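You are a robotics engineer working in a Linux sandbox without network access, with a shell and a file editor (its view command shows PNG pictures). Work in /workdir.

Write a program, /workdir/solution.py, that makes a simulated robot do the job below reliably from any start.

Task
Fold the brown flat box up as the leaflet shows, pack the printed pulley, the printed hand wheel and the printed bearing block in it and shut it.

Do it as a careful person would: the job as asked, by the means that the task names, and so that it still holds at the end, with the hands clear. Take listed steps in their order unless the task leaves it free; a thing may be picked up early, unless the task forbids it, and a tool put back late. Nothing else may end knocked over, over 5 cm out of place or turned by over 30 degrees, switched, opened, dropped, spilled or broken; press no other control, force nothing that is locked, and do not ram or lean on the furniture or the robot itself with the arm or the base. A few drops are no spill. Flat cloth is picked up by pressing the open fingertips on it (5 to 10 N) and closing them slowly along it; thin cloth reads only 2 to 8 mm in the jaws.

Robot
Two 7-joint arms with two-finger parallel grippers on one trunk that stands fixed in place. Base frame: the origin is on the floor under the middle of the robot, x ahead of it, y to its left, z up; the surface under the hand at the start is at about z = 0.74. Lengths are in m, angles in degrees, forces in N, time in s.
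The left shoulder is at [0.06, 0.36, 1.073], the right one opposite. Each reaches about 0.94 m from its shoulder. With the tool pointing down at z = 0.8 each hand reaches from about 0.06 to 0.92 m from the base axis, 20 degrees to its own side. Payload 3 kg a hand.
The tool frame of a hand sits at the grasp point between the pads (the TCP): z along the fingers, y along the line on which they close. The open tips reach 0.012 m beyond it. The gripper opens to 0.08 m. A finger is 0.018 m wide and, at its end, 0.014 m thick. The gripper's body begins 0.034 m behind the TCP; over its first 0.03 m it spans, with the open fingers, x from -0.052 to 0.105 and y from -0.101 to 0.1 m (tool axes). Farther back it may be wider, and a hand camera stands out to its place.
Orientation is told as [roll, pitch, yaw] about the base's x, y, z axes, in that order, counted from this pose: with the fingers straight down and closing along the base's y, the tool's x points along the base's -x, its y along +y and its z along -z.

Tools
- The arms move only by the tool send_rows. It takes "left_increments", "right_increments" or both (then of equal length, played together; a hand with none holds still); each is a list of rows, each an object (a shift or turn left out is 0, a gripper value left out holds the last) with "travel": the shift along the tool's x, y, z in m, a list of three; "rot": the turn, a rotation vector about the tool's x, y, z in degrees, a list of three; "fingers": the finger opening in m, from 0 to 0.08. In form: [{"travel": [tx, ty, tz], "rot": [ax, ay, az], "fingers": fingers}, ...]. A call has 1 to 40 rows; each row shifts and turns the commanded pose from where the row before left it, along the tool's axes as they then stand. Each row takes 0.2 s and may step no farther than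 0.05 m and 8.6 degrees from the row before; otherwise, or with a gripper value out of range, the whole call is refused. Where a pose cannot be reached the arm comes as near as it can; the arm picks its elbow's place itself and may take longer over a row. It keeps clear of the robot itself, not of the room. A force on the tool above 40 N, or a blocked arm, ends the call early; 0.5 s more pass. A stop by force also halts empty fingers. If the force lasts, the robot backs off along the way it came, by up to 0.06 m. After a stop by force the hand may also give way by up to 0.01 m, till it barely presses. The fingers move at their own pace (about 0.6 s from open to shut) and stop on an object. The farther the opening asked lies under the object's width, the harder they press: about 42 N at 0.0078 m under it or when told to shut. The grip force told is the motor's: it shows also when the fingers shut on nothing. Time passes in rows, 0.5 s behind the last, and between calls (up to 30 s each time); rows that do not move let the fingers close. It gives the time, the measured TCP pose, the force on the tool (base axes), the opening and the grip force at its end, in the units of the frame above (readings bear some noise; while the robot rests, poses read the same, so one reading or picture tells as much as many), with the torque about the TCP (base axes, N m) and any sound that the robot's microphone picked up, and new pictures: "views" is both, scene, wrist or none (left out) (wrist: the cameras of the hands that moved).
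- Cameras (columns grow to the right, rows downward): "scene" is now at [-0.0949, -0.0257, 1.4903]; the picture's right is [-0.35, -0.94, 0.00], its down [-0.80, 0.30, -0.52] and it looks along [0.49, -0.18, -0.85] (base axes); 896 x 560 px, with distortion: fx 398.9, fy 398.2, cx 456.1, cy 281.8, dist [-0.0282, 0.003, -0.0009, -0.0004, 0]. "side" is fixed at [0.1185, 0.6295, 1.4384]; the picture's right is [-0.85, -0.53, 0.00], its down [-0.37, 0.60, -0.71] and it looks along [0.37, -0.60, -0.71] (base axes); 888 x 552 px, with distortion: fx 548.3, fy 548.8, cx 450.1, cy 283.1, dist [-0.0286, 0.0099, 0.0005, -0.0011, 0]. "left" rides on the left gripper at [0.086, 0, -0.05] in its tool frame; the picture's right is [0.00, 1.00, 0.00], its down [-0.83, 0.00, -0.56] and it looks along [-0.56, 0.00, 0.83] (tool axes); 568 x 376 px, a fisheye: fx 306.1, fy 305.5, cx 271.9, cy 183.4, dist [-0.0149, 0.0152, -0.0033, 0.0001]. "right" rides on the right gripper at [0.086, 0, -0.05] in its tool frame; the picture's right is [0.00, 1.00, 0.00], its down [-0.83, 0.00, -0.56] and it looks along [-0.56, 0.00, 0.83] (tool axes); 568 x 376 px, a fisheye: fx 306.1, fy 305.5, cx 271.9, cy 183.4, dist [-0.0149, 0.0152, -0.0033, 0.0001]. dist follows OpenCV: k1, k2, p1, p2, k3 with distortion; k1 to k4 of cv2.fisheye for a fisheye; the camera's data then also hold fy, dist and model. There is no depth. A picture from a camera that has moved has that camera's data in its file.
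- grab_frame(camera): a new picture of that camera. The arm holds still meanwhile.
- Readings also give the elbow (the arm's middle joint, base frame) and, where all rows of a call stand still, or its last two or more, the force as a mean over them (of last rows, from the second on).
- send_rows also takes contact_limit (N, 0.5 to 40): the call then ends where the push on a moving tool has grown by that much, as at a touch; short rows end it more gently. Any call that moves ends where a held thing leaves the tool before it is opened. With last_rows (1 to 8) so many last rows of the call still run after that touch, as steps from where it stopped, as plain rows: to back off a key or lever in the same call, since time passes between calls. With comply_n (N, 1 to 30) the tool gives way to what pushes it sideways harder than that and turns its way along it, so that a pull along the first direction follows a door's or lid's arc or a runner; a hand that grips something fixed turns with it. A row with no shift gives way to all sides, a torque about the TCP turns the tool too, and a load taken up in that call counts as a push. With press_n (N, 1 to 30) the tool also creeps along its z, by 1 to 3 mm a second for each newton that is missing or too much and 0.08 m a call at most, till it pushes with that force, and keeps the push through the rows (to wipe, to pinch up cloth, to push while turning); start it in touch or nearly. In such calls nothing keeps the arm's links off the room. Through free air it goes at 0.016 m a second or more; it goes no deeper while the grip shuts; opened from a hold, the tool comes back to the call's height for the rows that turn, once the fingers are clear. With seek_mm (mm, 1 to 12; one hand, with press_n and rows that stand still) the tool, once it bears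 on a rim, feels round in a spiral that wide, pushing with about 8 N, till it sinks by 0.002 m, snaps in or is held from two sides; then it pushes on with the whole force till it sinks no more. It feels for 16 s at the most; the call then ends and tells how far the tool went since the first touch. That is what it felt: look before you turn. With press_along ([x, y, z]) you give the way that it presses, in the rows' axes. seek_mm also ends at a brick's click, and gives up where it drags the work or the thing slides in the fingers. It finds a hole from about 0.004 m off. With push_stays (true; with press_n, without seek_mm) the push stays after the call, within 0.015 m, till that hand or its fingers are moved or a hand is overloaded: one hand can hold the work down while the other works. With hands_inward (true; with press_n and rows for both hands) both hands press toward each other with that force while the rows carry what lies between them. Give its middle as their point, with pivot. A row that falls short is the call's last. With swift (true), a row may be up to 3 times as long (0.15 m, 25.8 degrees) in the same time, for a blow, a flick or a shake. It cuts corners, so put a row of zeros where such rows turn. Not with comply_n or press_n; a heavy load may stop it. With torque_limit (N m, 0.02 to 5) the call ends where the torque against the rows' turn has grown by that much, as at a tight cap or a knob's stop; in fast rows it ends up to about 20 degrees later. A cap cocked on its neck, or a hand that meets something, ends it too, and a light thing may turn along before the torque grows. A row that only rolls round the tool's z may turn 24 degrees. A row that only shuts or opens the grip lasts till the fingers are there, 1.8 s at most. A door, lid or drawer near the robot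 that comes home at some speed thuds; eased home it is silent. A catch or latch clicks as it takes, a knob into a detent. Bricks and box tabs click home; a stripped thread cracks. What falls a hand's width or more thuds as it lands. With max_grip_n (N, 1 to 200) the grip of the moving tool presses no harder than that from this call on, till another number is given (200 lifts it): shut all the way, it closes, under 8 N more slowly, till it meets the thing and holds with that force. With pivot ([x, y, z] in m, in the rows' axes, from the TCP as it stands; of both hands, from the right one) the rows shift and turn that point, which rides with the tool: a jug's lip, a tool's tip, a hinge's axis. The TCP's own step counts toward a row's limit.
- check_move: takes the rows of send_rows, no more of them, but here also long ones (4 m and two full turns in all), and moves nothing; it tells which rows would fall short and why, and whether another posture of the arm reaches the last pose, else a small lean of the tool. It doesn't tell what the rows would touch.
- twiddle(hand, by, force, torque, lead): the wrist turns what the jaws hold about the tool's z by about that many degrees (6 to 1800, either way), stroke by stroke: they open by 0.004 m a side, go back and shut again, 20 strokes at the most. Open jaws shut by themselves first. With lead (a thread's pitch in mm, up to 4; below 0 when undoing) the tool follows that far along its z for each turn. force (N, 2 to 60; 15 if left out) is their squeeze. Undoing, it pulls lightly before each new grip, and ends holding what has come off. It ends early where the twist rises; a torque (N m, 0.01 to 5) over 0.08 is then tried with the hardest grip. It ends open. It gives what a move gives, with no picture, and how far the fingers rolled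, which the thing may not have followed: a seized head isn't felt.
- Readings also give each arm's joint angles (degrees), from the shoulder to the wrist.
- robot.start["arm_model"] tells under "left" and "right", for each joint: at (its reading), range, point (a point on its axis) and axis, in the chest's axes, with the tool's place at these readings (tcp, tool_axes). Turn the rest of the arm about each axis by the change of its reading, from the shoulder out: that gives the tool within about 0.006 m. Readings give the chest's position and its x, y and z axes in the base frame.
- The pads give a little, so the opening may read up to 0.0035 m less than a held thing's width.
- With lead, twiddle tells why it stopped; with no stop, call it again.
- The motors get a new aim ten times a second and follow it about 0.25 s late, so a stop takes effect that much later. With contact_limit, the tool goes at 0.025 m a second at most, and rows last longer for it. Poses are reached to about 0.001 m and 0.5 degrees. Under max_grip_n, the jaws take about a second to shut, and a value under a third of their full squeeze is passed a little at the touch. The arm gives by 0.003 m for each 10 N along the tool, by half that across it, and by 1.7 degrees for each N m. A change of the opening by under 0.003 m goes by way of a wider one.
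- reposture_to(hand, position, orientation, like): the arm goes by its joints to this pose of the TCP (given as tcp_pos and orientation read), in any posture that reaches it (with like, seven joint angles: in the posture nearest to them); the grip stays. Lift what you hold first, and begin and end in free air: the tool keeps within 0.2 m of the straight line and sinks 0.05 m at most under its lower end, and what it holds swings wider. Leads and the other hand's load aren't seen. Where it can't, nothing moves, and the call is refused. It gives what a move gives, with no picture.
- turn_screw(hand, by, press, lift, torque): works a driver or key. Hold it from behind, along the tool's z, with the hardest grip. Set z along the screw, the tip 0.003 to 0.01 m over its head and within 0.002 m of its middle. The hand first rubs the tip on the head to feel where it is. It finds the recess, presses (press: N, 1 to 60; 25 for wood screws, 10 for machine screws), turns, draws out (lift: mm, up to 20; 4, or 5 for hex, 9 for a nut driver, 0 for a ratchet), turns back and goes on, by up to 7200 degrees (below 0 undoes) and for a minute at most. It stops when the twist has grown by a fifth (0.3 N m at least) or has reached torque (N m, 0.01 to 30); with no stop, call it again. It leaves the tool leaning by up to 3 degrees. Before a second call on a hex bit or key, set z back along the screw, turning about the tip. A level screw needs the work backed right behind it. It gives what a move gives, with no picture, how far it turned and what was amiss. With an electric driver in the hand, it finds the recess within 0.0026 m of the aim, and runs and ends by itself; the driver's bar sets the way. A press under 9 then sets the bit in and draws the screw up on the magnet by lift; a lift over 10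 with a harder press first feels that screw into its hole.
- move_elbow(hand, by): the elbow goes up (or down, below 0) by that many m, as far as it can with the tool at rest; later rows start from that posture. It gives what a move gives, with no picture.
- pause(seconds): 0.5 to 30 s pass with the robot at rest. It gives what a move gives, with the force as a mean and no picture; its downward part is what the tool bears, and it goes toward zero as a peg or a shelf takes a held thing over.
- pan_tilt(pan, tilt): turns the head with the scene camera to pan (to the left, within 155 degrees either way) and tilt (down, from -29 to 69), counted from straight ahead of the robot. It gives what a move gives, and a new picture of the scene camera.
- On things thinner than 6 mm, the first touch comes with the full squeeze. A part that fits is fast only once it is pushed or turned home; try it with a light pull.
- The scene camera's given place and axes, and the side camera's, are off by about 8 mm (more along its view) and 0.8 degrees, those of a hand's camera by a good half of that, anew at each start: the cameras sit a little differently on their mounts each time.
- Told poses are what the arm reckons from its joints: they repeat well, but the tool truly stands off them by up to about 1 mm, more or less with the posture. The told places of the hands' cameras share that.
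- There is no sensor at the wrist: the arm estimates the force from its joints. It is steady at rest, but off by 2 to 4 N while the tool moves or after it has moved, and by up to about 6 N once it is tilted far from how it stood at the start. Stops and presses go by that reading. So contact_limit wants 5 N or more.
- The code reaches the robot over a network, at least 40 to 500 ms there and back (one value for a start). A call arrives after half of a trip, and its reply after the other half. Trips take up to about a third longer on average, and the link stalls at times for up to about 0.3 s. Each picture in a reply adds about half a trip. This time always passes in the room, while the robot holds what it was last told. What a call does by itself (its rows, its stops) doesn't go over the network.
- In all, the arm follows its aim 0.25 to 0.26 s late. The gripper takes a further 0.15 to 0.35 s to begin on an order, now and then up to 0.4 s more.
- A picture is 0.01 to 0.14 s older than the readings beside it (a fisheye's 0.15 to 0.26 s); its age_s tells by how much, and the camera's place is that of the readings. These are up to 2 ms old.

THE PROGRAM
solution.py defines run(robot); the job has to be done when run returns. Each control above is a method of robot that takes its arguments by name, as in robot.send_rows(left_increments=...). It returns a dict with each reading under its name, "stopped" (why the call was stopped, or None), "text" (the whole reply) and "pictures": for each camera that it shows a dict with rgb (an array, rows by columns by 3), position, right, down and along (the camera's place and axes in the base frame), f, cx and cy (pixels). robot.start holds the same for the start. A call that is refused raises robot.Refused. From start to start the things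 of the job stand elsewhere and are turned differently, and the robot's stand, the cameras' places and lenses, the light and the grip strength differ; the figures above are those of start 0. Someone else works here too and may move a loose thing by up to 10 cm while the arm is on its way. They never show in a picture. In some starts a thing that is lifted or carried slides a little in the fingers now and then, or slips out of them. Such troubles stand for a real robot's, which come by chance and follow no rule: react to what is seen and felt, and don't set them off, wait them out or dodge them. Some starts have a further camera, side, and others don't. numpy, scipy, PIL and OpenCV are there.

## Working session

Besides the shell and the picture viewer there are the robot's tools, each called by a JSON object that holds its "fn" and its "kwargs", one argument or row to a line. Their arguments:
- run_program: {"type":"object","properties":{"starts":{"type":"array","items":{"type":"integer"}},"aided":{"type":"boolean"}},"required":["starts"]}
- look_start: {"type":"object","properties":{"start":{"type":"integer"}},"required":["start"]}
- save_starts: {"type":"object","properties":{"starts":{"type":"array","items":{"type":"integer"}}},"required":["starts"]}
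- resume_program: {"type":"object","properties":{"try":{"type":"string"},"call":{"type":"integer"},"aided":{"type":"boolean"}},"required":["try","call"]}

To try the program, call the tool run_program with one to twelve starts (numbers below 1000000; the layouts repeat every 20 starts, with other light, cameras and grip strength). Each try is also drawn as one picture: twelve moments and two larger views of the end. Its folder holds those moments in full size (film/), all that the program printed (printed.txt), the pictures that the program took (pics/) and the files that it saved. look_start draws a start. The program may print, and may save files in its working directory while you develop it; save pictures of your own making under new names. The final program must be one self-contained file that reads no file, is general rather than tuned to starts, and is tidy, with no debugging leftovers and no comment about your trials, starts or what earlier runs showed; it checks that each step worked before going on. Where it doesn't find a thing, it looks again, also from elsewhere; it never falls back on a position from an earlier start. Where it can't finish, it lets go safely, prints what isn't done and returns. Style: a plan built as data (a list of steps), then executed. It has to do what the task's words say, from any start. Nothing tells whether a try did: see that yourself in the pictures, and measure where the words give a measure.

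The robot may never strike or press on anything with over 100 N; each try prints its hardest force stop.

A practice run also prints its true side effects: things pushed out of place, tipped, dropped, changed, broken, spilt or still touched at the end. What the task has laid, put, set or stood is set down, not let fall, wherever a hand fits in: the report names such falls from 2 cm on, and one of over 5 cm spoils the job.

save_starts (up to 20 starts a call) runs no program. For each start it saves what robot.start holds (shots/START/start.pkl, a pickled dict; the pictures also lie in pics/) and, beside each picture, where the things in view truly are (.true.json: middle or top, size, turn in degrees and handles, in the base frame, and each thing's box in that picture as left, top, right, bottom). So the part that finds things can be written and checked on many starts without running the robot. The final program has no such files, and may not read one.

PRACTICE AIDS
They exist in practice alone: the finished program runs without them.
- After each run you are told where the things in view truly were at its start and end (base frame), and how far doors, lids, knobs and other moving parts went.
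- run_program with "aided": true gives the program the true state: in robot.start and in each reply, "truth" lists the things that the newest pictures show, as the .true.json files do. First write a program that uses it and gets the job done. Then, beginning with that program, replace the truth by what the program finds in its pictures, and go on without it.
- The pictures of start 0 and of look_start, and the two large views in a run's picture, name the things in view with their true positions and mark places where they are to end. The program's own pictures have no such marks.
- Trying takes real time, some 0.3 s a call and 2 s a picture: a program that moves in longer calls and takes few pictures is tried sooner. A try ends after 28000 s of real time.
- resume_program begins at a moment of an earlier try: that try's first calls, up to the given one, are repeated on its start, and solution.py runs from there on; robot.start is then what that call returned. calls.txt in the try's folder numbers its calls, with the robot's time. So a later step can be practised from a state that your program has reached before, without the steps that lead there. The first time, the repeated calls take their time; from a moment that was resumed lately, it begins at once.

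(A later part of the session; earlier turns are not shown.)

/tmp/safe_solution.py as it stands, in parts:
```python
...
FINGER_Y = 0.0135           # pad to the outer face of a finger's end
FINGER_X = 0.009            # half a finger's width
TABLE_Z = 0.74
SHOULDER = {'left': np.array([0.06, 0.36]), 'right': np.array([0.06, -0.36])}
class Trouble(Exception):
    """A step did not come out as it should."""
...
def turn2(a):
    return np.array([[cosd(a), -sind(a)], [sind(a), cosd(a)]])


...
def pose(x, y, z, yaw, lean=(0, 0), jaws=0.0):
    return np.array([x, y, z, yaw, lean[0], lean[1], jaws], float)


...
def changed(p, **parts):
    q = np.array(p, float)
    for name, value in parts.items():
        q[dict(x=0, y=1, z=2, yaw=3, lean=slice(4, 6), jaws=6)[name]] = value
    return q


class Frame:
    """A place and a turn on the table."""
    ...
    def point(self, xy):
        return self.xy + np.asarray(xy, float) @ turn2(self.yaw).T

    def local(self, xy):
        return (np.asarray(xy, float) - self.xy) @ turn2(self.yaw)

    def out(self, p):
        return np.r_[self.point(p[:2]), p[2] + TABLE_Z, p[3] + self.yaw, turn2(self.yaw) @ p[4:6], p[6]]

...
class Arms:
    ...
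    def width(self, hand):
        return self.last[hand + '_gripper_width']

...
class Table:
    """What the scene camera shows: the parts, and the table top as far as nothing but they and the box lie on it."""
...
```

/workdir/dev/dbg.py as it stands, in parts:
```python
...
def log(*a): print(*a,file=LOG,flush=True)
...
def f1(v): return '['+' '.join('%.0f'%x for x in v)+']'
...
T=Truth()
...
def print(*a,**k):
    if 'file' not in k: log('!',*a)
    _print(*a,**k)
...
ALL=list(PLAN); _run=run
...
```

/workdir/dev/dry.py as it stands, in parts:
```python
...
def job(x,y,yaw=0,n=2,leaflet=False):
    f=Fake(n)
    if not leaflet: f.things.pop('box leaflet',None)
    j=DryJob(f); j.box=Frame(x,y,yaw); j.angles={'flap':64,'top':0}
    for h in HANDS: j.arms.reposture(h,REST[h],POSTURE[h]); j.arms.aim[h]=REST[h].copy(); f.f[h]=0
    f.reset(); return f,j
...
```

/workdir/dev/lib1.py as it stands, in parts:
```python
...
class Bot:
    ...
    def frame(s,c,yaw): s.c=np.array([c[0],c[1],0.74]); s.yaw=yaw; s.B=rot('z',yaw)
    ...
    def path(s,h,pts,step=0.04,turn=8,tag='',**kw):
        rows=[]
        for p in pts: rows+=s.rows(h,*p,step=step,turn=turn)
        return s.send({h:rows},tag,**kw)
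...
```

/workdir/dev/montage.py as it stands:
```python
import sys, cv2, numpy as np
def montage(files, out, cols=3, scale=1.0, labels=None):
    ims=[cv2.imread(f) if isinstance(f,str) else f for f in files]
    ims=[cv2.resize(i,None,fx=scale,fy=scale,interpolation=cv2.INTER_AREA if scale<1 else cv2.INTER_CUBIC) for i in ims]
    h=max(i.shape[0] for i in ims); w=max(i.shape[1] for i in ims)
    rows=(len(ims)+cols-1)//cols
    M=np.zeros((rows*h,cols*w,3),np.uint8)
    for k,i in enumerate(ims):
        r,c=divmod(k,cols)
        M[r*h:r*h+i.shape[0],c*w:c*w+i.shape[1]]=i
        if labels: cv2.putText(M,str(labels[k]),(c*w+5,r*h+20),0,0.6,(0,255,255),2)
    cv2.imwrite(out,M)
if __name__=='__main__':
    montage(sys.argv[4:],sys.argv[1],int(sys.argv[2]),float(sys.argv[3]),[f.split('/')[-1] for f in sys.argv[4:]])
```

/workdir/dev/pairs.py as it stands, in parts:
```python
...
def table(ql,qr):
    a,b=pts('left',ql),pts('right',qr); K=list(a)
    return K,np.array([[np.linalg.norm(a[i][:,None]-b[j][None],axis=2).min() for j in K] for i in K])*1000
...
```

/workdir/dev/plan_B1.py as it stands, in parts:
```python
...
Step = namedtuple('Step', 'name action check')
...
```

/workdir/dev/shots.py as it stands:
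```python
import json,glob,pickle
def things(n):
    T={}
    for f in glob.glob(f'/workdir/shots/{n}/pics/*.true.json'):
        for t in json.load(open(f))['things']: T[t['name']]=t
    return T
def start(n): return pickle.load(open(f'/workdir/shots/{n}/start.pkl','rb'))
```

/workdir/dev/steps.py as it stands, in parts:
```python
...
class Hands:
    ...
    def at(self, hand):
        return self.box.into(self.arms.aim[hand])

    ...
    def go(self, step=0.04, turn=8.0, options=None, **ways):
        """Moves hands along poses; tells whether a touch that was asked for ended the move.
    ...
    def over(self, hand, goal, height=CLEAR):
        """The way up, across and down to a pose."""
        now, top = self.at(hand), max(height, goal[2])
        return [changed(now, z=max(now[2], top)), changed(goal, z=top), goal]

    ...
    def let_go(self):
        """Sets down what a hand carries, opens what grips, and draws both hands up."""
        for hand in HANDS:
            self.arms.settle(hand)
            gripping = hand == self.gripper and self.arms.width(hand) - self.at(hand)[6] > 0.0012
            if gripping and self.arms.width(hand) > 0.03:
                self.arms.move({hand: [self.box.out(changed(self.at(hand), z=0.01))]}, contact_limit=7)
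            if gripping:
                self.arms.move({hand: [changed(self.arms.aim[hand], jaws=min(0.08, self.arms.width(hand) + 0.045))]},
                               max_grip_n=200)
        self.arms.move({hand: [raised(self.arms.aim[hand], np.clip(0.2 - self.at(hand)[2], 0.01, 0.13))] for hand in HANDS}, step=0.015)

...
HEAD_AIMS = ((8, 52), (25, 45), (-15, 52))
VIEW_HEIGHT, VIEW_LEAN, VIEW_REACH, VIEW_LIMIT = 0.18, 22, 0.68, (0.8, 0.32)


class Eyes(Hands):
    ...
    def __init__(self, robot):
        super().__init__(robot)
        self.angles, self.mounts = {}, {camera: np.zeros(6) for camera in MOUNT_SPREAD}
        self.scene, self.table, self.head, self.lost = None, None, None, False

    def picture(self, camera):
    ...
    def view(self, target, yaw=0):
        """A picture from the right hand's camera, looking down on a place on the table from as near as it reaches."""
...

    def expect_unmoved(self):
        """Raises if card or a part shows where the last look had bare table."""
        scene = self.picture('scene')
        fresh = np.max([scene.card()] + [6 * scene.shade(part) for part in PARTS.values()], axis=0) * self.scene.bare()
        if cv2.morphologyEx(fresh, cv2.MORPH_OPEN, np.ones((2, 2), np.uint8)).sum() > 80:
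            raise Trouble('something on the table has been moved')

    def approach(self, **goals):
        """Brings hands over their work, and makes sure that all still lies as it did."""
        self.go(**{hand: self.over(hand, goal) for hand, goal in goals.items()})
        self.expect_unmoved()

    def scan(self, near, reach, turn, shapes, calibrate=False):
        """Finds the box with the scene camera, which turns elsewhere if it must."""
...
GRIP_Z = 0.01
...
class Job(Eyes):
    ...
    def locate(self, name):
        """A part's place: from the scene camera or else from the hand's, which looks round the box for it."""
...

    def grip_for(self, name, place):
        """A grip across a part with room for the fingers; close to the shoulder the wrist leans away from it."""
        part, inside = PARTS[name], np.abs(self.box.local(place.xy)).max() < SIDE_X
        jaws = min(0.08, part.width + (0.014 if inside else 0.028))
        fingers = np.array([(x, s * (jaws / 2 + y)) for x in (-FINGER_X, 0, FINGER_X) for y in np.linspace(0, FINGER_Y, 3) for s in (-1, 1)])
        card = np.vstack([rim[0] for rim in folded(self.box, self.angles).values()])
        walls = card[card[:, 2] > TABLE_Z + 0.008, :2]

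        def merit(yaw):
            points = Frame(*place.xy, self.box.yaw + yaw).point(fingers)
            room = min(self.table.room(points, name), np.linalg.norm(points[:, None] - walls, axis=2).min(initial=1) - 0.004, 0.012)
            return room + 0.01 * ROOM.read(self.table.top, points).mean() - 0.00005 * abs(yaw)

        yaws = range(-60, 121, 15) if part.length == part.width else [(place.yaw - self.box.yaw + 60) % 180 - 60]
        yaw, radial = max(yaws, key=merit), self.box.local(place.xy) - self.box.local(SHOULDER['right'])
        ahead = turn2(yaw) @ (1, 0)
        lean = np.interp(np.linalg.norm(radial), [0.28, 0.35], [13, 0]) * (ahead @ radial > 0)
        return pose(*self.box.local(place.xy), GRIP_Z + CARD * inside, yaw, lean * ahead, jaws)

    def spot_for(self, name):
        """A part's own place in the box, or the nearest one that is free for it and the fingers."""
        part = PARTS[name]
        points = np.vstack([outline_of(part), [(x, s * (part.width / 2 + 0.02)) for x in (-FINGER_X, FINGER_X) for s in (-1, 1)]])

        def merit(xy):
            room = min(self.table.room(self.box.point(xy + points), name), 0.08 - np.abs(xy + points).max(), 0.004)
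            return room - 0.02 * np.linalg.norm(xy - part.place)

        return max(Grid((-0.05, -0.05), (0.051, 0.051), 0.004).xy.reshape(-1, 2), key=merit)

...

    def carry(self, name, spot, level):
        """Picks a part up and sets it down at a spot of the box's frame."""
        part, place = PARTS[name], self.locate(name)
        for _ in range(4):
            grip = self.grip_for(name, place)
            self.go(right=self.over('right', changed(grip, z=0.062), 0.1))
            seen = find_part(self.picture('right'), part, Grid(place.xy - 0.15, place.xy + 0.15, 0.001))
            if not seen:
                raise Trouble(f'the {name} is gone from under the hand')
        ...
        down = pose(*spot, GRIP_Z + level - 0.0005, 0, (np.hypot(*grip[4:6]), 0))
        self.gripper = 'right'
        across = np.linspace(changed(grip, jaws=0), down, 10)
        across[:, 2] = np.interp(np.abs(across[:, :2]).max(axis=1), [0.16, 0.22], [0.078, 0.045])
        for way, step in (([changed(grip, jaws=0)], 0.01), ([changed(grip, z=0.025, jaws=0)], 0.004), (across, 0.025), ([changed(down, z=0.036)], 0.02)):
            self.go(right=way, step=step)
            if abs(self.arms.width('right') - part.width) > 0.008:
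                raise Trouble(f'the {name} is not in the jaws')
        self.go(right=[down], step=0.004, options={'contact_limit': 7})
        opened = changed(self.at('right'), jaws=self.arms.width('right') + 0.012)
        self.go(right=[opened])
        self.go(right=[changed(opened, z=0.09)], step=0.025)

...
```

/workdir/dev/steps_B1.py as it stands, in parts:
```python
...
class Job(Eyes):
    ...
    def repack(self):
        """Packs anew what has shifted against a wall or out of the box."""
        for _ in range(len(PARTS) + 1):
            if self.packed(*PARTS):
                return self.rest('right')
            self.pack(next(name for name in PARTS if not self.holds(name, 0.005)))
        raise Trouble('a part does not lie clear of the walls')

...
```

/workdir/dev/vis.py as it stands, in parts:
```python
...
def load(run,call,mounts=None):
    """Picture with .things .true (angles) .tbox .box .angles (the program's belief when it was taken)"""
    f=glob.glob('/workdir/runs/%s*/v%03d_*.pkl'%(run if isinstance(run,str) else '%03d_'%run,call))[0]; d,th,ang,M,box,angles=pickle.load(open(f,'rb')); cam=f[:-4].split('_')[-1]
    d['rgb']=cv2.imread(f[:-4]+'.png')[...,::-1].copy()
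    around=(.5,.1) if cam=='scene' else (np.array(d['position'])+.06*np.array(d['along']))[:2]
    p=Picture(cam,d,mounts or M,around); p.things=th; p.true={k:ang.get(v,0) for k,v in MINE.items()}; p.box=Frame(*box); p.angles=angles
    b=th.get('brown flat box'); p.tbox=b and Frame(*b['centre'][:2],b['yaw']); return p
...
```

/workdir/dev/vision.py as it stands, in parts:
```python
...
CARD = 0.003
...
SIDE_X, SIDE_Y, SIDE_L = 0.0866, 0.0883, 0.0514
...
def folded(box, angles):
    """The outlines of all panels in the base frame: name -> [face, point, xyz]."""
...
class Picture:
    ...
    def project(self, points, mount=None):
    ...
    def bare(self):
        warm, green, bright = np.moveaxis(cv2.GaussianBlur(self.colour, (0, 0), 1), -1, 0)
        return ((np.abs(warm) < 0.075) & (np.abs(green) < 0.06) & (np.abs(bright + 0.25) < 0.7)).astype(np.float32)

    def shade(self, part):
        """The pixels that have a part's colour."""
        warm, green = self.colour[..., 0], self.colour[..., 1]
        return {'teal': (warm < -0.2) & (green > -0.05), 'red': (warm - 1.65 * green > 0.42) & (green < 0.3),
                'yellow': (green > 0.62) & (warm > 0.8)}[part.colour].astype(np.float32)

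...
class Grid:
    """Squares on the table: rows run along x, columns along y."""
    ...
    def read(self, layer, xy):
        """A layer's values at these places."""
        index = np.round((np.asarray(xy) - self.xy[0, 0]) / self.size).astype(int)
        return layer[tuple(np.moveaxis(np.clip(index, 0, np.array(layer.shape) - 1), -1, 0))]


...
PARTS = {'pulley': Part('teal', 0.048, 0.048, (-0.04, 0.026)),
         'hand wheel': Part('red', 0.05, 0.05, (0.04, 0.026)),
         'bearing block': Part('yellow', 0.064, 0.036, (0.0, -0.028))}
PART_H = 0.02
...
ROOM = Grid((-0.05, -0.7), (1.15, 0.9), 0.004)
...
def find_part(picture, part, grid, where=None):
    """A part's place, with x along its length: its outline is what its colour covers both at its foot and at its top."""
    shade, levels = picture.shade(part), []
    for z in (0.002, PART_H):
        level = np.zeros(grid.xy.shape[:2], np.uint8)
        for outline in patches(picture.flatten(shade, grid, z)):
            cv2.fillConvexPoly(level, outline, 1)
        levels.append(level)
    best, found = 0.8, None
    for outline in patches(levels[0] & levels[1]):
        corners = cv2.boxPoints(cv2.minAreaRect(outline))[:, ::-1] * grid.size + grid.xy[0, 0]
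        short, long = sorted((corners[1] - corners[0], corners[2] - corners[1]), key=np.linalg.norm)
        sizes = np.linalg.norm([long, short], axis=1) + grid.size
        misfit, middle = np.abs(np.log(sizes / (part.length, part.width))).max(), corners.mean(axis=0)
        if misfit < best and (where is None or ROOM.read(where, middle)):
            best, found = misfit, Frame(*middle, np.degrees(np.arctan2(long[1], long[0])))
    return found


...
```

```bash
cd /workdir; grep -n 'pack the bearing' runs/064_start132/log.txt | head; awk '/^>c.*pack the bearing/{f=1} f' runs/064_start132/log.txt | cut -c1-230 | head -60; ls runs/064_start132/*.png | sed 's/.*\///' | tail -32 | tr '\n' ' '; echo; for p in pulley 'hand wheel' 'bearing block'; do echo $p; for r in runs/064_* runs/057_* runs/056_*; do awk -v p="pack the $p" '/^>c/{f=index($0,p)>0} f' $r/log.txt | grep -o 'w[0-9.]*/[0-9]*' | cut -d/ -f1 | tr -d w; done | sort -n | uniq -c | awk '{printf "%s(%s) ",$2,$1}'; echo; done; cat dev/faults.py
```

```text
287:>c357 t641 pack the bearing block J1 [-29 21]
296:! pack the bearing block: the bearing block is not in the jaws
300:< FAIL pack the bearing block sh0.82 (0.455 0.158 0) err[1 -1] -0.0 Rfe=83/90 part [9 -106] true [3 -109 18]
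301:>c374 t669 pack the bearing block J1 [-29 27]
314:< FAIL pack the bearing block sh0.85 (0.442 0.227 0) err[-0 -1] -0.3 Rfe=83/90 part [7 -103] true [0 -108 18]
315:>c392 t700 pack the bearing block J1 [-29 34]
340:! pack the bearing block: the bearing block is not in the jaws
345:< FAIL pack the bearing block sh0.97 (0.462 0.240 -0) err[1 -1] 0.3  part [57 -263] true [50 -264 18]
347:! Not done: pack the bearing block; make room for the wings; lay the lid back; fold the far wing in; fold the near wing in; make room for the lid; fold the flap in; shut the lid
>c357 t641 pack the bearing block J1 [-29 21]
  c358 t644 carry R[91.0 -246.5 61.6] e[-0.4 -0.3 -0.4] F[-0 -1 -1] w64.0  | part=[91 -247 10] t0
  c361 t646 carry R[90.8 -245.6 31.6] e[-0.2 -0.3 -0.4] F[-0 -0 0] w64.0  | 
  c362 t648 carry R[90.2 -245.0 9.3] e[-0.7 0.3 -0.7] F[-0 -0 -0] w64.0  | 
  c363 t650 carry R[90.3 -245.0 9.4] e[-0.7 0.3 -0.6] F[0 0 -0] w35.0/44  | 
  c364 t651 carry R[90.3 -245.7 24.3] e[-0.7 -0.4 -0.7] F[-1 -0 -3] w35.0/44  | part=[91 -247 25] t0
  c365 t655 carry R[3.9 -47.2 77.2] e[0.0 0.0 0.0] F[-1 0 -1] STOP stopped in row 19 (right hand): the held thing left the tool; the commanded pose is now the measured one | part=[2 -108 18] t90
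  c366 t656 carry L[95.2 342.4 219.6] e[0.1 -0.3 -0.3] F[0 0 -1]  | 
  c367 t657 carry R[-1.1 -30.3 77.8] e[0.9 -0.3 -0.2] F[0 -1 -0]  | 
! pack the bearing block: the bearing block is not in the jaws
  c368 t660 let_go L[95.3 342.1 230.3] e[0.1 -0.3 0.7] F[1 0 -1] R[-1.0 -30.4 201.1] e[0.1 -0.1 1.1] F[-0 0 -2]  | 
  c369 t663 rest L[95.6 341.7 220.4] e[0.5 -0.8 0.4] F[1 -1 -1] R[95.3 -458.1 219.2] e[1.4 -0.6 -0.8] F[-1 0 -1]  | 
  c372 t668 view R[6.6 -19.6 180.9] e[-0.2 -0.0 0.9] F[-2 -1 -1] w79.4  | box=[1 -1 0] y-0 t0 part=[3 -109 18] t90
< FAIL pack the bearing block sh0.82 (0.455 0.158 0) err[1 -1] -0.0 Rfe=83/90 part [9 -106] true [3 -109 18]
>c374 t669 pack the bearing block J1 [-29 27]
  c375 t671 carry R[8.8 -104.8 62.7] e[0.1 0.7 0.7] F[-2 -1 -1] w63.5  | 
  c378 t673 carry R[11.9 -104.4 33.3] e[-0.5 0.9 1.3] F[-1 -1 -1] w63.5  | 
  c379 t675 carry R[12.2 -105.3 10.2] e[-0.2 0.0 0.2] F[-2 -0 -0] w63.5  | 
  c380 t680 carry R[12.4 -105.3 10.3] e[0.0 -0.0 0.3] F[-3 -1 -0] w28.9/44  | box=[-5 -9 1] y5 t0 in=91 part=[3 -111 18] t90
  c381 t682 carry R[12.3 -105.1 25.6] e[-0.1 0.2 0.6] F[-1 -1 -3] w28.9/44  | box=[-5 -9 15] y5 t0 part=[3 -111 33] t90
  c382 t685 carry R[-2.3 -29.7 78.3] e[-0.3 0.3 0.3] F[-0 -1 -3] w28.9/44  | box=[-13 68 69] y1 t0 part=[-12 -35 86] t90
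  c383 t686 carry R[-2.0 -29.7 36.7] e[0.0 0.3 0.7] F[-2 -1 -1] w28.9/44  | box=[-13 68 27] y1 t0 part=[-12 -35 44] t90
  c384 t688 carry R[-2.7 -29.9 12.8] e[-0.7 0.1 0.3] F[-1 -1 -2] w28.9/44  | box=[-14 68 3] y1 t0 part=[-12 -35 20] t90
  c385 t689 carry R[-2.7 -29.8 13.8] e[-0.7 0.2 1.3] F[-1 -1 -1] w40.9  | box=[-13 68 0] y-0 t0 part=[-12 -39 18] t90
  c386 t690 carry R[-2.0 -30.1 91.0] e[0.0 -0.1 1.0] F[-2 0 -2] w40.9  | 
  c387 t694 rest L[94.9 342.7 219.7] e[-0.0 0.3 -0.3] F[1 -0 -2] R[96.7 -457.3 219.4] e[2.4 0.3 -0.6] F[-1 1 -1]  | 
  c390 t699 view R[-4.9 -35.0 181.0] e[-0.9 -0.2 1.0] F[-2 -1 -1] w80.0  | box=[-0 -1 0] y-0 t0 part=[0 -108 18] t90
< FAIL pack the bearing block sh0.85 (0.442 0.227 0) err[-0 -1] -0.3 Rfe=83/90 part [7 -103] true [0 -108 18]
>c392 t700 pack the bearing block J1 [-29 34]
  c393 t704 carry R[7.3 -102.8 63.8] e[-0.1 0.1 1.8] F[-2 1 -2] w64.0  | 
  c396 t706 carry R[8.8 -105.5 33.5] e[-1.1 0.4 1.5] F[-2 -1 -1] w64.0  | 
  c397 t708 carry R[9.4 -104.8 11.1] e[-0.5 1.1 1.1] F[-2 -2 0] w64.0  | 
  c398 t714 carry R[9.4 -104.6 11.1] e[-0.5 1.3 1.1] F[-2 -2 -1] w28.9/43  | box=[-0 -7 1] y-0 t0 part=[0 -110 18] t90
  c399 t715 carry R[9.0 -105.9 25.9] e[-0.9 -0.0 0.9] F[-2 -2 -4] w28.9/45  | box=[-0 -8 15] y-0 t0 part=[0 -111 33] t90
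  c400 t718 carry R[76.4 -246.9 45.0] e[-0.3 0.4 0.0] F[-1 0 -3] w28.9/43  | box=[66 -149 33] y1 t1 part=[68 -252 52] t90
  c401 t719 carry R[77.0 -246.8 36.6] e[0.3 0.5 0.6] F[-1 -0 -2] w28.9/44  | box=[67 -149 25] y1 t1 part=[69 -252 43] t90
  c402 t721 carry R[76.6 -246.4 11.2] e[-0.1 0.8 1.7] F[-0 0 0] w28.9/44  | box=[66 -148 1] y1 t0 part=[68 -251 18] t90
  c403 t722 carry R[76.6 -246.5 10.1] e[-0.1 0.7 0.6] F[-0 -1 -1] w40.9  | box=[66 -148 0] y1 t0 part=[68 -252 18] t90 top=88
  c404 t724 carry R[76.2 -247.1 90.2] e[-0.5 0.1 0.2] F[-0 -1 -1] w40.9  | 
  c405 t727 rest L[109.3 272.4 220.0] e[-0.0 -0.2 0.0] F[1 -0 -1] R[106.9 -527.3 219.8] e[1.6 0.1 -0.2] F[-2 0 -2]  | 
  c409 t733 slide R[-87.0 -28.9 85.1] e[1.5 1.1 1.6] F[-1 -1 -1] w35.0  | box=[-0 -1 0] y0 t0 part=[0 -105 18] t90
  c411 t734 slide R[-85.6 -28.9 35.3] e[1.7 1.1 1.8] F[-2 -1 1] w35.0  | 
  c412 t736 grip_card R[-85.3 -28.9 35.0] e[2.1 1.1 1.5] F[-2 -0 0] w2.3/44  | box=[2 -2 1] y0 t0
  c413 t740 slide R[-131.9 133.5 34.9] e[2.9 1.0 1.4] F[-1 0 -2] w2.3/44  | box=[-44 160 1] y-1 t0
  c414 t741 slide R[-84.5 -29.0 35.0] e[2.8 1.0 1.5] F[-1 0 -2] w35.2  | box=[3 -1 0] y0 t0 part=[51 -265 18] t90
  c415 t742 slide R[-86.3 -29.0 85.7] e[2.2 1.0 2.2] F[0 -2 -2] w35.2  | 
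  c416 t746 rest L[90.1 259.9 220.1] e[0.1 -0.1 0.1] F[0 0 -1] R[90.4 -540.5 220.5] e[0.4 -0.5 0.5] F[0 0 -1]  | 
  c420 t752 view R[-10.0 -42.8 176.7] e[-1.3 -0.2 -3.3] F[-1 -0 -0] w80.0  | 
  c423 t757 rest R[89.8 -539.9 220.3] e[-0.2 0.1 0.3] F[-1 0 -3]  | 
  c426 t762 carry R[56.8 -263.4 61.6] e[0.7 -0.1 -0.4] F[-1 -0 0] w63.5  | box=[1 -0 0] y-0 t0 part=[49 -264 18] t90
  c429 t764 carry R[59.2 -263.7 31.0] e[0.6 -0.4 -1.0] F[-1 -0 -1] w63.5  | 
  c430 t766 carry R[59.8 -264.0 9.6] e[1.2 -0.7 -0.4] F[-1 -1 0] w63.5  | 
  c431 t767 carry R[59.9 -264.0 9.7] e[1.3 -0.7 -0.3] F[-1 -1 0] w19.4/44  | 
! pack the bearing block: the bearing block is not in the jaws
  c432 t768 let_go R[59.9 -264.0 9.7] e[0.0 0.0 0.0] F[-1 -1 -0] w64.0  | 
  c433 t771 let_go L[88.4 260.8 229.5] e[0.2 -0.0 -0.6] F[-0 -1 -0] R[59.7 -264.1 139.4] e[-0.2 -0.1 -0.3] F[-1 1 -1] w64.0  | 
  c434 t774 rest L[88.9 260.7 219.7] e[0.7 -0.0 -0.3] F[1 -1 -1] R[86.9 -539.8 219.1] e[-1.2 -0.5 -0.9] F[-0 1 -1]  | 
  c438 t780 view R[-11.5 -41.9 178.1] e[-0.6 0.5 -1.9] F[-1 -1 -1] w80.0  | box=[1 -1 0] y0 t0 part=[50 -264 18] t90
< FAIL pack the bearing block sh0.97 (0.462 0.240 -0) err[1 -1] 0.3  part [57 -263] true [50 -264 18]
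  c441 t783 let_go L[86.8 260.8 230.2] e[0.1 0.4 0.6] F[0 -0 -2] R[-11.2 -42.4 199.8] e[-0.1 -0.1 -0.2] F[-2 0 -3] w80.0  | 
v245_scene.png v248_right.png v250_scene.png v252_scene.png v289_scene.png v292_right.png v294_scene.png v296_scene.png v315_scene.png v318_right.png v320_scene.png v323_right.png v336_scene.png v339_right.png v342_right.png v354_scene.png v357_right.png v360_right.png v371_scene.png v374_right.png v377_right.png v389_scene.png v392_right.png v395_right.png v408_scene.png v410_scene.png v419_scene.png v422_right.png v425_scene.png v428_right.png v437_scene.png v440_right.png 
pulley
45.5(15) 45.6(25) 45.8(5) 45.9(20) 46.1(15) 46.2(15) 46.3(5) 46.4(10) 46.5(17) 46.6(18) 46.7(7) 46.8(20) 46.9(5) 
hand wheel
48.3(25) 48.4(6) 48.6(46) 48.7(9) 48.8(25) 48.9(10) 49.0(36) 49.1(10) 49.2(10) 
bearing block
2.3(2) 19.4(1) 28.9(10) 34.7(2) 34.9(17) 35.0(25) 35.1(33) 35.2(45) 35.3(15) 35.4(25) 35.5(10) 
LAYOUTS={0: [0.352, 0.003], 1: [0.525, 0.082], 2: [0.466, 0.125], 3: [0.401, 0.124], 4: [0.518, 0.104], 5: [0.555, 0.124], 6: [0.473, 0.158], 7: [0.398, 0.258], 8: [0.474, 0.153], 9: [0.425, 0.117], 10: [0.456, 0.218], 11: [0.504, 0.071], 12: [0.413, 0.177], 13: [0.581, 0.018], 14: [0.514, 0.09], 15: [0.527, 0.221], 16: [0.441, 0.073], 17: [0.541, 0.047], 18: [0.398, 0.236], 19: [0.47, 0.148]}
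FAULT={11:'miss1',12:'abort',13:'miss2'}
_run2=run
def run(robot):
    c=[t for t in robot.start['truth'] if t['name']=='brown flat box'][0]['centre'][:2]
    n=min(LAYOUTS,key=lambda k:np.linalg.norm(np.subtract(LAYOUTS[k],c))); fault=FAULT.get(n,''); log('layout',n,'fault',fault)
    if fault=='low':
        for k in('side','ears'): STAGES[k]=STAGES[k]._replace(high=(.5,.13))
    if fault.startswith('miss') or fault=='abort':
        _t=tucker; count=[0]
        def t(y,z,lean=20):
            count[0]+=(y,z)==(-0.15,0.095)
            if fault=='abort' and count[0]==1 and y==-0.088: raise Trouble('injected abort')
            return _t(min(y,-0.14) if fault!='abort' and z>0.05 and count[0]<=int(fault[-1]) else y,z,lean)
        globals()['tucker']=t
    _run2(robot)
```

```bash
cd /workdir; python3 - <<'P'
import cv2,numpy as np
d='runs/064_start132/'
a=[cv2.imread(d+f) for f in('v374_right.png','v377_right.png','v428_right.png')]
s=cv2.imread(d+'v371_scene.png')[200:388,300:584]; s=cv2.resize(s,(568,376),interpolation=cv2.INTER_CUBIC)
cv2.imwrite('/tmp/a.png',np.vstack([np.hstack([s,a[0]]),np.hstack(a[1:])]))
P
sed -n 365,378p runs/064_start132/calls.txt | cut -c1-150; cat dev/dry.py | head -80
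```

```text
365 655.4 s send_rows
366 656.1 s send_rows
367 657.3 s send_rows
368 659.7 s send_rows
369 662.9 s send_rows
370 664.4 s reposture_to
371 664.4 s grab_frame
372 668.2 s send_rows
373 669.3 s pause
374 669.3 s grab_frame
375 671.0 s send_rows
376 672.0 s pause
377 672.1 s grab_frame
378 673.3 s send_rows
"""dry-run helpers: exec this file. job(x,y,yaw,start) -> (fake, job) with touch and vision stubbed"""
import sys,os; sys.path.insert(0,'/workdir/dev'); os.chdir('/tmp')
from fake import Fake
exec(''.join(open('/workdir/dev/'+f).read() for f in('core.py','vision.py','steps.py','plan.py')))
class DryJob(Job):
    def pin(s,hand,spot,drag=(0,0),newtons=26,level=CARD,hover=0): s.go(**{hand:[changed(spot,z=level+.5*corner_drop(spot))]})
    def feel_floor(s,hand,panel): s.go(**{hand:[panel.finger(panel.length-.012,.003)]}); return .0005
    def feel_rim(s,hand,panel,floor): s.go(**{hand:[panel.finger(panel.length+.005,.01),panel.finger(panel.length,floor)]}); return panel.length
    def reached(s,h): return raised(Job.reached(s,h),.01)
    def lag(s,h): return np.zeros(3)
    def bears(s,*a): return True
    def picture(s,camera): return None
    def expect_unmoved(s): pass
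    def repack(s): pass
    def look(s,*a,**k): s.rest(*HANDS)
    def felt(s,h): return np.array([0,0,20.])
    def carry(s,name,spot,level):
        global find_part
        W,F=s.arms.width,find_part; pl=s.table.parts[name]; s.arms.width=lambda h:PARTS[name].width; find_part=lambda *a:pl
        Job.carry(s,name,spot,level); s.arms.width=W; find_part=F; s.table.parts[name]=Frame(*s.box.point(spot),s.box.yaw)
        if not level: s.notes=getattr(s,'notes',[])+['%s %s>%s'%(name[:6],pl.xy.round(2),s.box.point(spot).round(2))]
    def grip_card(s,hand,grip,t=0): s.go(**{hand:[grip]})
    def go(s,step=.04,turn=8.,options=None,**w):
        r=Job.go(s,max(step,.015),max(turn,5),options,**w)
        if TRACE: f=s.robot; mc=f.minc; print('%-16s'%(sys._getframe(1).f_code.co_name+':%d'%sys._getframe(1).f_lineno),f.summary(),mc[1:3],*[h[0]+str(s.arms.joints(h).round().astype(int)) for h in w])
        return r
TRACE=False
def job(x,y,yaw=0,n=2,leaflet=False):
    f=Fake(n)
    if not leaflet: f.things.pop('box leaflet',None)
    j=DryJob(f); j.box=Frame(x,y,yaw); j.angles={'flap':64,'top':0}
    for h in HANDS: j.arms.reposture(h,REST[h],POSTURE[h]); j.arms.aim[h]=REST[h].copy(); f.f[h]=0
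    f.reset(); return f,j
def test(x,y,cmds,yaw=0,n=2,leaflet=False):
    o=[]
    for c in cmds:
        f,j=job(x,y,yaw,n,leaflet); j.angles={'near side':81,'far side':81}
        if 'shut' in c: j.angles['flap']=64
        if 'side' in c: j.angles={}
        j.angles.update(back=36*('lay_lid' in c),lid=0)
        if 'front()' in c: w=j.arms.width; j.arms.width=lambda h:.009 if abs(j.at(h)[2]-.012)<1e-4 else w(h)
        exec(c,globals(),{'j':j}); j.rest(*HANDS); o.append(f.summary())
    return '|'.join(o)
```

View /tmp/a.png

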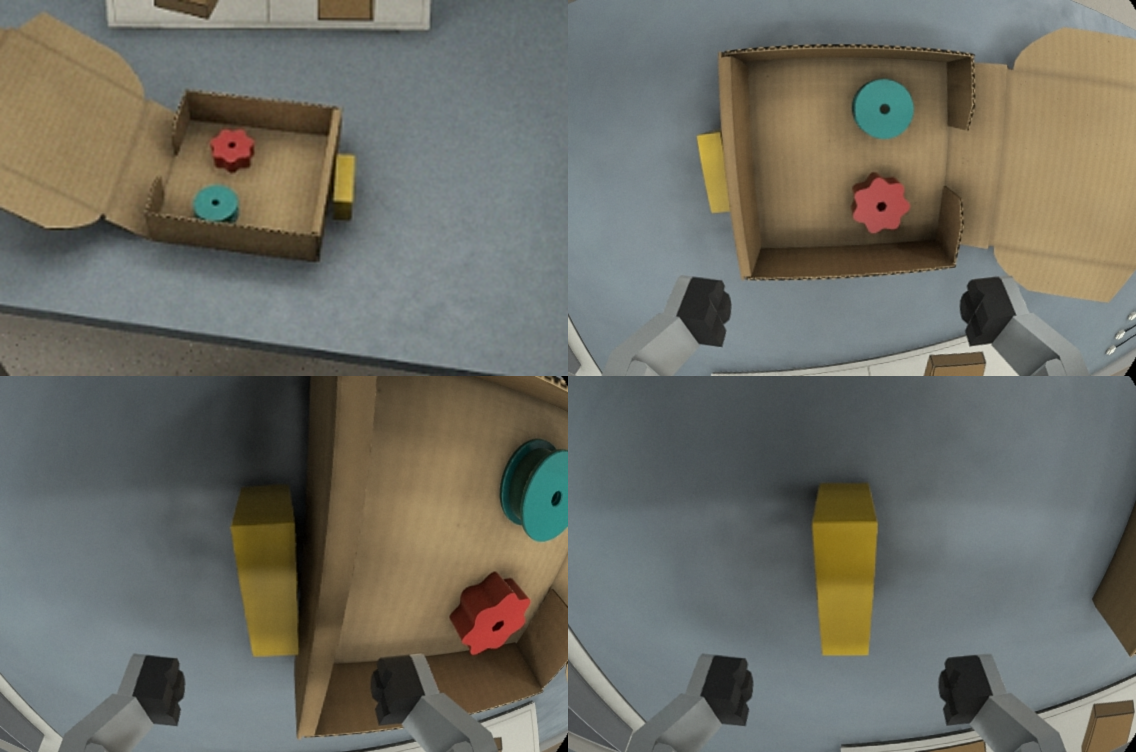

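```bash
cd /workdir; cat /tmp/ed.py; cp dev/vision.py dev/vision_B1.py; cat > /tmp/e1.py <<'P'
exec(open('/tmp/ed.py').read())
import re
s=open('/workdir/dev/steps.py').read()
def rep(a,b):
    global s
    assert s.count(a)==1,(s.count(a),a); s=s.replace(a,b)
def btw(a,b,new):
    global s
    i=s.index(a); j=s.index(b,i); s=s[:i]+new+s[j:]
rep("""VIEW_HEIGHT, VIEW_LEAN, VIEW_REACH, VIEW_LIMIT = 0.18, 22, 0.68, (0.8, 0.32)
""","""VIEW_HEIGHT, VIEW_LEAN, VIEW_REACH, VIEW_LIMIT = 0.18, 22, 0.68, (0.8, 0.32)
WORK_AREA = np.array([(0.2, -0.55, TABLE_Z), (0.85, -0.55, TABLE_Z), (0.85, 0.6, TABLE_Z), (0.2, 0.6, TABLE_Z)])
""")
rep("""        self.scene, self.table, self.head, self.lost = None, None, None, False
""","""        self.scene, self.table, self.head, self.lost, self.noticed = None, None, None, False, 0
""")
btw("    def expect_unmoved(self):","    def approach(",'''    def expect_unmoved(self):
        """Raises if card or a part shows where the last look had bare table.

        A grey arm passes for bare table, so what shows from behind one raises only once."""
        scene = self.picture('scene')
        area = cv2.fillConvexPoly(np.zeros(scene.shape, np.uint8), scene.project(WORK_AREA).astype(np.int32), 1)
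        things = np.max([scene.card()] + [6 * scene.shade(part) for part in PARTS.values()], axis=0)
        fresh = cv2.morphologyEx(things * self.scene.bare() * (area > self.noticed), cv2.MORPH_OPEN, np.ones((2, 2), np.uint8))
        if fresh.sum() > 80:
            self.noticed = np.maximum(self.noticed, cv2.dilate(fresh, np.ones((5, 5), np.uint8)))
            raise Trouble('something on the table has been moved')

''')
rep("if gripping and self.arms.width(hand) > 0.03:","if gripping and self.arms.width(hand) > 0.015:")
btw("    def grip_for(self, name, place):","    def spot_for(",'''    def grip_for(self, name, place):
        """A grip with room for the fingers, and the part's span in it: across the part, or lengthwise along a wall.

        Close to the shoulder the wrist leans away from it."""
        part, middle = PARTS[name], self.box.local(place.xy)
        inside, radial = np.abs(middle).max() < SIDE_X, middle - self.box.local(SHOULDER['right'])
        card = np.vstack([rim[0] for rim in folded(self.box, self.angles).values()])
        walls = card[card[:, 2] > TABLE_Z + 0.008, :2]

        def grip(yaw, span, aside):
            ahead = turn2(yaw) @ (1, 0)
            lean = np.interp(np.linalg.norm(radial), [0.28, 0.35], [13, 0]) * (ahead @ radial > 0)
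            return pose(*(middle + aside * ahead), GRIP_Z + CARD * inside, yaw, lean * ahead, min(0.08, span + (0.014 if inside else 0.028)))

        def merit(choice):
            (yaw, span, aside), p = choice, self.box.out(grip(*choice))
            points = Frame(p[0], p[1], p[3]).point([(x, y * (p[6] / 2 + FINGER_Y)) for x in (-FINGER_X, 0, FINGER_X) for y in np.linspace(-1, 1, 30)])
            room = min(self.table.room(points, name), np.linalg.norm(points[:, None] - walls, axis=2).min(initial=1) - 0.004, 0.012)
            return (room > 0) + room + 0.04 * ROOM.read(self.table.top, points).mean() - 0.00005 * abs(yaw) - span - 2 * abs(aside)

        if part.length == part.width:
            ways = [(yaw, part.width) for yaw in range(-60, 121, 15)]
        else:
            ways = [((place.yaw - self.box.yaw + turn + 60) % 180 - 60, span) for turn, span in ((0, part.width), (90, part.length))]
        best = max([(*way, aside) for way in ways for aside in (0, -0.003, 0.003, -0.006, 0.006)], key=merit)
        return grip(*best), best[1]

''')
btw("    def carry(self, name, spot, level):","        self.go(right=[down], step=0.004",'''    def look_closely(self, name):
        """A part's place as the hand sees it just before the grip; near the walls, which hide it from aside, from high above."""
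        place = self.locate(name)
        for _ in range(4):
            if np.abs(self.box.local(place.xy)).max() < 0.15:
                picture = self.view(place.xy)
            else:
                self.go(right=self.over('right', changed(self.grip_for(name, place)[0], z=0.062), 0.1))
                picture = self.picture('right')
            seen = find_part(picture, PARTS[name], Grid(place.xy - 0.15, place.xy + 0.15, 0.001))
            if not seen:
                raise Trouble(f'the {name} is gone from under the hand')
            if np.linalg.norm(seen.xy - place.xy) < 0.015:
                return seen
            place = seen
        raise Trouble(f'the {name} does not lie still')

    def carry(self, name, spot, level):
        """Picks a part up, flat or on its edge as it lies, and sets it down at a spot of the box's frame."""
        grip, span = self.grip_for(name, self.look_closely(name))
        self.go(right=[changed(grip, z=self.at('right')[2]), changed(grip, z=0.06)], step=0.02)
        if self.go(right=[grip], step=0.005, options={'contact_limit': 8}):
            raise Trouble(f'the fingers met something beside the {name}')
        turn = 90 * (span > PARTS[name].width)
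        down = pose(*spot, GRIP_Z + level - 0.0005, turn, turn2(turn) @ (np.hypot(*grip[4:6]), 0))
        self.gripper = 'right'
        across = np.linspace(changed(grip, jaws=0), down, 10)
        across[:, 2] = np.interp(np.abs(across[:, :2]).max(axis=1), [0.16, 0.22], [0.078, 0.045])
        for way, step in (([changed(grip, jaws=0)], 0.01), ([changed(grip, z=0.025, jaws=0)], 0.004), (across, 0.025), ([changed(down, z=0.036)], 0.02)):
            self.go(right=way, step=step)
            if np.abs(self.arms.width('right') - np.array([span, PART_H])).min() > 0.006:
                raise Trouble(f'the {name} is not in the jaws')
''')
open('/workdir/dev/steps.py','w').write(s)
v=open('/workdir/dev/vision.py').read(); assert v.count('best, found = 0.8, None')==1
open('/workdir/dev/vision.py','w').write(v.replace('best, found = 0.8, None','best, found = 0.9, None'))
P
python3 /tmp/e1.py; cat dev/t_all.py; sed -n 1,60p dev/fake.py
```

```text
def sub(f,a,b,n=1):
    s=open(f).read(); assert s.count(a)>=1,(f,a); assert n!=1 or s.count(a)==1,(f,a,s.count(a)); open(f,'w').write(s.replace(a,b))
def between(f,a,b,new):
    s=open(f).read(); i=s.index(a); j=s.index(b,i+1); open(f,'w').write(s[:i]+new+s[j:])
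V='dev/vision.py'; S='dev/steps.py'; PL='dev/plan.py'; C='dev/core.py'
exec(open('/workdir/dev/dry.py').read())
from shots import *
if len(sys.argv)>2:
    from fake import nominal,ARM
    for h,sw in zip(HANDS,eval(sys.argv[2])):
        if isinstance(sw,tuple): k=POSTURE[h][0]+POSTURE[h][2]; POSTURE[h][0]=sw[0]; POSTURE[h][2]=k-sw[0]
        else:
            q=np.array(POSTURE[h],float)
            if sw: q[0]-=AWAY[h]*80*np.sign(sw); q[2]+=AWAY[h]*80*np.sign(sw); q[1]=abs(sw)
            R=axes_of(REST[h]); POSTURE[h]=ARM[h].ik(q,REST[h][:3]-.012*R[:,2],R,200)[0].round().tolist()
        print(h,POSTURE[h],ARM[h].fk(POSTURE[h])[2][3].round(3))
def short(f):
    o=''
    if f.minc[0]<.012: o+=' c%.0f'%(f.minc[0]*1000)
    if f.minf<.02: o+=' f%.0f'%(f.minf*1000)
    if f.short>.0015: o+=' s%.0f'%(f.short*1000)
    if f.lim<3: o+=' j%.0f'%f.lim
    if f.leaf<.015: o+=' L%.0f'%(f.leaf*1000)
    f.reset(); return o
if os.environ.get('HIGH'):
    for k in('side','ears'): STAGES[k]=STAGES[k]._replace(high=(.5,float(os.environ['HIGH'])))
for n in eval(sys.argv[1]):
    T=things(n); s=start(n); b=T['brown flat box']; f=Fake(n); j=DryJob(f); M={'scene':np.zeros(6)}
    p=Picture('scene',s['pictures']['scene'],M,(.5,.1))
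    bx=fit_box([p],search_box(p,Frame(.55,.1,0),.5,180,{},[{}])[0],{}, {},True,(.03,.02,.012,.006,.003))[0]
    j.table=Table(p,bx,{}); j.box=Frame(*b['centre'][:2],b['yaw']); out=[]
    if 'box leaflet' not in T: pass
    def do(name,fn,at=None):
        for h in HANDS: j.arms.reposture(h,REST[h],POSTURE[h]); j.arms.aim[h]=REST[h].copy()
        fn(); j.rest(*HANDS); o=short(f)
        if at is not None: j.view(j.box.point((0,at))); j.rest('right'); v=short(f); o+=(' view:'+v if v else '')
        if o: out.append(name+':'+o)
    for h in HANDS: j.arms.reposture(h,REST[h],POSTURE[h]); j.arms.aim[h]=REST[h].copy()
    f.reset()
    def survey():
        j.rest(*HANDS); [j.view(j.box.point((0,.04)),y) for y in (180,90,0)]
    do('survey',survey); do('near',lambda:j.fold_side('near'),0); j.angles['near side']=81
    do('slide',lambda:j.slide('side'),0); P=[j.box.xy.round(2)]
    do('far',lambda:j.fold_side('far')); j.angles['far side']=81
    j.box=Frame(*(j.box.xy-(.01,0)),5); do('slideE',lambda:j.slide('ears'),0); P.append(j.box.xy.round(2))
    for e in ALONG:
        for w in ACROSS: do(w+e,lambda:j.fold_ear(w,e),.12*ALONG[e])
    W=j.arms.width; j.arms.width=lambda h:.009
    do('raise',j.raise_front,-.12); j.angles.update(front=42,top=0); do('roll',j.roll_front); j.angles['near side']=89
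    j.angles.update(front=90,top=90,inner=90); j.arms.width=W
    do('back',j.raise_back,.18); j.angles.update(back=36,lid=0)
    for k,part in PARTS.items():
        do(k,lambda:j.pack(k))
    j.arms.width=W
    do('slide2',lambda:j.slide('wings')); P.append(j.box.xy.round(2)); j.table.parts={}
    do('lay',j.lay_lid,.18); j.angles.update(back=0)
    do('fwing',j.fold_far_wing,.2); do('nwing',j.fold_near_wing,.2)
    do('slide3',lambda:j.slide('lid')); P.append(j.box.xy.round(2))
    do('flap',j.fold_flap,.28); j.angles['flap']=64; do('shut',j.shut); j.angles.update(back=53,lid=55); do('reshut',j.shut)
    print(n,*P,' | '.join(out),*getattr(j,'notes',[]),flush=True)
"""offline dry run: kinematics, arm-arm clearance"""
import sys,pickle,json,numpy as np
sys.path.insert(0,'/workdir/dev')
from kin import *
R0=np.diag([-1.,1,-1])
class Refused(Exception): pass
CT=np.load('/workdir/dev/ctrl.npy').reshape(3,7,4)
def fore_hand(h,q):
    p,R,P,A=ARM[h].fk(q); W=P[4]; a5=A[4]*np.sign(A[4]@(W-P[3])); M=np.c_[a5,A[5],np.cross(a5,A[5])]
    return W+CT[:,:3,:3]@M.T,p+CT[:,3:,:3]@R.T
def ctrl_gap(G):
    return np.mean(np.minimum(*[(np.linalg.norm(G[a][0][:,:,None]-G[b][1][:,None],axis=3)-CT[:,:3,3,None]-CT[:,None,3:,3]).min((1,2)) for a,b in(('left','right'),('right','left'))]))
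class Fake:
    Refused=Refused
    def __init__(s,n):
        s.start=pickle.load(open(f'/workdir/shots/{n}/start.pkl','rb')); s.q={};s.p={};s.R={};s.f={}
        T={}
        import glob
        for f in glob.glob(f'/workdir/shots/{n}/pics/*.true.json'):
            for t in json.load(open(f))['things']: T[t['name']]=t
        s.things=T; s.start['truth']=list(T.values())
        for h in('left','right'):
            s.q[h]=np.array(s.start[h+'_joint angles']); s.p[h]=np.array(s.start[h+'_tcp_pos']); s.R[h]=Rot.from_euler('xyz',s.start[h+'_orientation'],degrees=True).as_matrix()@R0; s.f[h]=0.08
        s.t=0; s.reset(); s.S={h:ARM[h].spheres(s.q[h],0.08) for h in s.q}
    def reset(s): s.minc=(9,0,0); s.mina=9; s.minf=9; s.j6=99; s.sw=0; s.short=0; s.lim=99; s.leaf=9
    def reply(s):
        pass
        r={'clock':s.t,'stopped':None,'text':'','pictures':{c:None for c in('scene','side','left','right')}}
        for h in s.q:
            r[h+'_tcp_pos']=s.p[h].tolist(); r[h+'_orientation']=Rot.from_matrix(s.R[h]@R0).as_euler('xyz',degrees=True).tolist(); r[h+'_gripper_width']=s.f[h]; r[h+'_ft_force']=[0,0,0]; r[h+'_grasp_force']=0; r[h+'_ft_torque']=[0,0,0]; r[h+'_joint angles']=s.q[h].tolist()
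        return r
    def leaflet_gap(s,S):
        t=s.things.get('box leaflet')
        if not t: return 9
        a=np.radians(t['yaw']); d=S[:,:2]-t['centre'][:2]; u=d@[np.cos(a),np.sin(a)]; v=d@[-np.sin(a),np.cos(a)]; z=S[:,2]-0.74
        # v: toward the back; sloping face from (-.0965,0) to (+.0965,.265)
        n=np.array([-.265,.193])/np.hypot(.265,.193); face=(v+.0965)*n[0]+z*n[1]
        return (np.max([face,np.abs(u)-.21,z-.265,-.0965-v],0)-S[:,3]).min()
    def send_rows(s,left_increments=None,right_increments=None,**kw):
        rows={h:r for h,r in(('left',left_increments),('right',right_increments)) if r}
        n=len(next(iter(rows.values()))); assert 1<=n<=40
        for k in range(n):
            for h,r in rows.items():
                row=r[k]; tr=np.array(row.get('travel',[0,0,0.])); ro=np.array(row.get('rot',[0,0,0.]))
                assert np.linalg.norm(tr)<=.05 and np.linalg.norm(ro)<=8.6
                s.p[h]=s.p[h]+s.R[h]@tr; s.R[h]=s.R[h]@Rot.from_rotvec(ro,degrees=True).as_matrix(); s.f[h]=row.get('fingers',s.f[h])
                if row:
                    s.q[h],e,er=ARM[h].ik(s.q[h],s.p[h],s.R[h]); s.short=max(s.short,e+er*.003); s.S[h]=ARM[h].spheres(s.q[h],s.f[h])
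                    m=np.minimum(s.q[h]-ARM[h].rng[:,0],ARM[h].rng[:,1]-s.q[h]); s.lim=min(s.lim,m.min()); s.j6=min(s.j6,s.q[h][5]); s.leaf=min(s.leaf,s.leaflet_gap(s.S[h]))
            c=clearance(s.S['left'],s.S['right'])
            if c[0]<s.minc[0]: s.minc=(c[0],c[1],c[2],s.S['left'][c[1],2]-.74)
            NH=len(hand_spheres(0)); L,Rr=s.S['left'],s.S['right']
            s.mina=min(s.mina,clearance(L[:-NH],Rr)[0],clearance(L,Rr[:-NH])[0])
            G={h:fore_hand(h,s.q[h]) for h in s.q}
            s.minf=min(s.minf,ctrl_gap(G))
            s.t+=.2
        s.t+=.8
        return s.reply()
    def reposture_to(s,hand,position,orientation,like):
        h=hand; s.p[h]=np.array(position); s.R[h]=Rot.from_euler('xyz',orientation,degrees=True).as_matrix()@R0
```

```bash
cd /workdir; cat > /tmp/extra.py <<'P'

def shove(job):
    for a,b in (((0,0.003),(0,-0.0485)),((0,0.026),(-0.027,0.026)),((0,0.026),(0.025,0.026))):
        job.go(right=job.over('right',pose(*a,0.07,0)))
        job.go(right=[pose(*a,0.009,0),pose(*b,0.009,0)],step=0.005,options={'contact_limit':8})
        job.go(right=[pose(*(np.array(b)+0.15*(np.array(a)-b)),0.009,0),pose(*a,0.09,0)],step=0.015)
def redo(job):
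    job.repack()
ALL[15:15]=[Step('shove',(shove,),(Job.found,)),Step('redo',(redo,),(Job.packed,*PARTS))]
_pack=Job.pack
def pack(self,name):
    T.part='printed '+name; log('  pack',name); _pack(self,name)
Job.pack=pack
_gf=Job.grip_for
def gf(self,name,place):
    r=_gf(self,name,place); log('  grip',name,f1(self.box.local(place.xy)*1000),'yaw %.0f'%(place.yaw-self.box.yaw),'->',f1(r[0][:3]*1000),f1(r[0][3:6]),r[1]); return r
Job.grip_for=gf
P
time OMP_NUM_THREADS=1 python3 dev/t_all.py "[2,7,12,13]"; cat > /tmp/t127.py <<'P'
import sys; sys.path.insert(0,'/workdir/dev')
exec(open('/workdir/dev/vis.py').read())
class J(Job):
    def __init__(s): pass
for run,n in (('064_start132',374),('064_start132',392),('064_start132',440)):
    p=load(run,n); sc=load(run,n-3); j=J(); j.box=p.box; j.angles=p.angles; j.table=Table(sc,j.box,j.angles)
    for name in PARTS:
        pl=find_part(p,PARTS[name],Grid(j.box.xy-.15,j.box.xy+.15,.001)); t=p.things.get('printed '+name)
        if pl:
            g,sp=j.grip_for(name,pl); print(n,name,(j.box.local(pl.xy)*1000).round(),(j.box.local(t['centre'][:2])*1000).round(),(g[:3]*1000).round(),g[3:].round(3),sp)
P
python3 /tmp/t127.py
```

```text
2 [0.46 0.13] [0.45 0.13] [ 0.47 -0.07] [ 0.47 -0.01] nwing: f14
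7 [0.37 0.2 ] [0.43 0.2 ] [ 0.39 -0.07] [ 0.47 -0.03] near: f18 | nwing: f13 | shut: f20
12 [0.42 0.12] [0.46 0.16] [ 0.47 -0.07] [ 0.47 -0.07] near: f16 | nwing: f14 | shut: f18
13 [0.46 0.12] [0.45 0.12] [ 0.47 -0.07] [ 0.47 -0.07] near: f19 | nwing: f14 | shut: f18
374 pulley [-43.  27.] [-42.  26.] [-43.  27.  13.] [0.    0.    0.    0.062] 0.048
374 hand wheel [41. 28.] [39. 25.] [41. 28. 13.] [0.    0.    0.    0.064] 0.05
374 bearing block [   6. -118.] [   3. -109.] [   6. -118.   10.] [8.9956e+01 0.0000e+00 0.0000e+00 8.0000e-02] 0.064
392 pulley [-38.  31.] [-37.  28.] [-38.  31.  13.] [-30.      0.     -0.      0.062] 0.048
392 hand wheel [44. 28.] [41. 24.] [44. 28. 13.] [0.    0.    0.    0.064] 0.05
392 bearing block [   4. -114.] [   0. -108.] [   4. -114.   10.] [8.9717e+01 0.0000e+00 0.0000e+00 8.0000e-02] 0.064
440 pulley [-37.  31.] [-37.  28.] [-37.  31.  13.] [-30.      0.     -0.      0.062] 0.048
440 hand wheel [45. 29.] [40. 23.] [45. 29. 13.] [0.    0.    0.    0.064] 0.05
real	0m21.762s
user	0m21.628s
sys	0m0.124s
```

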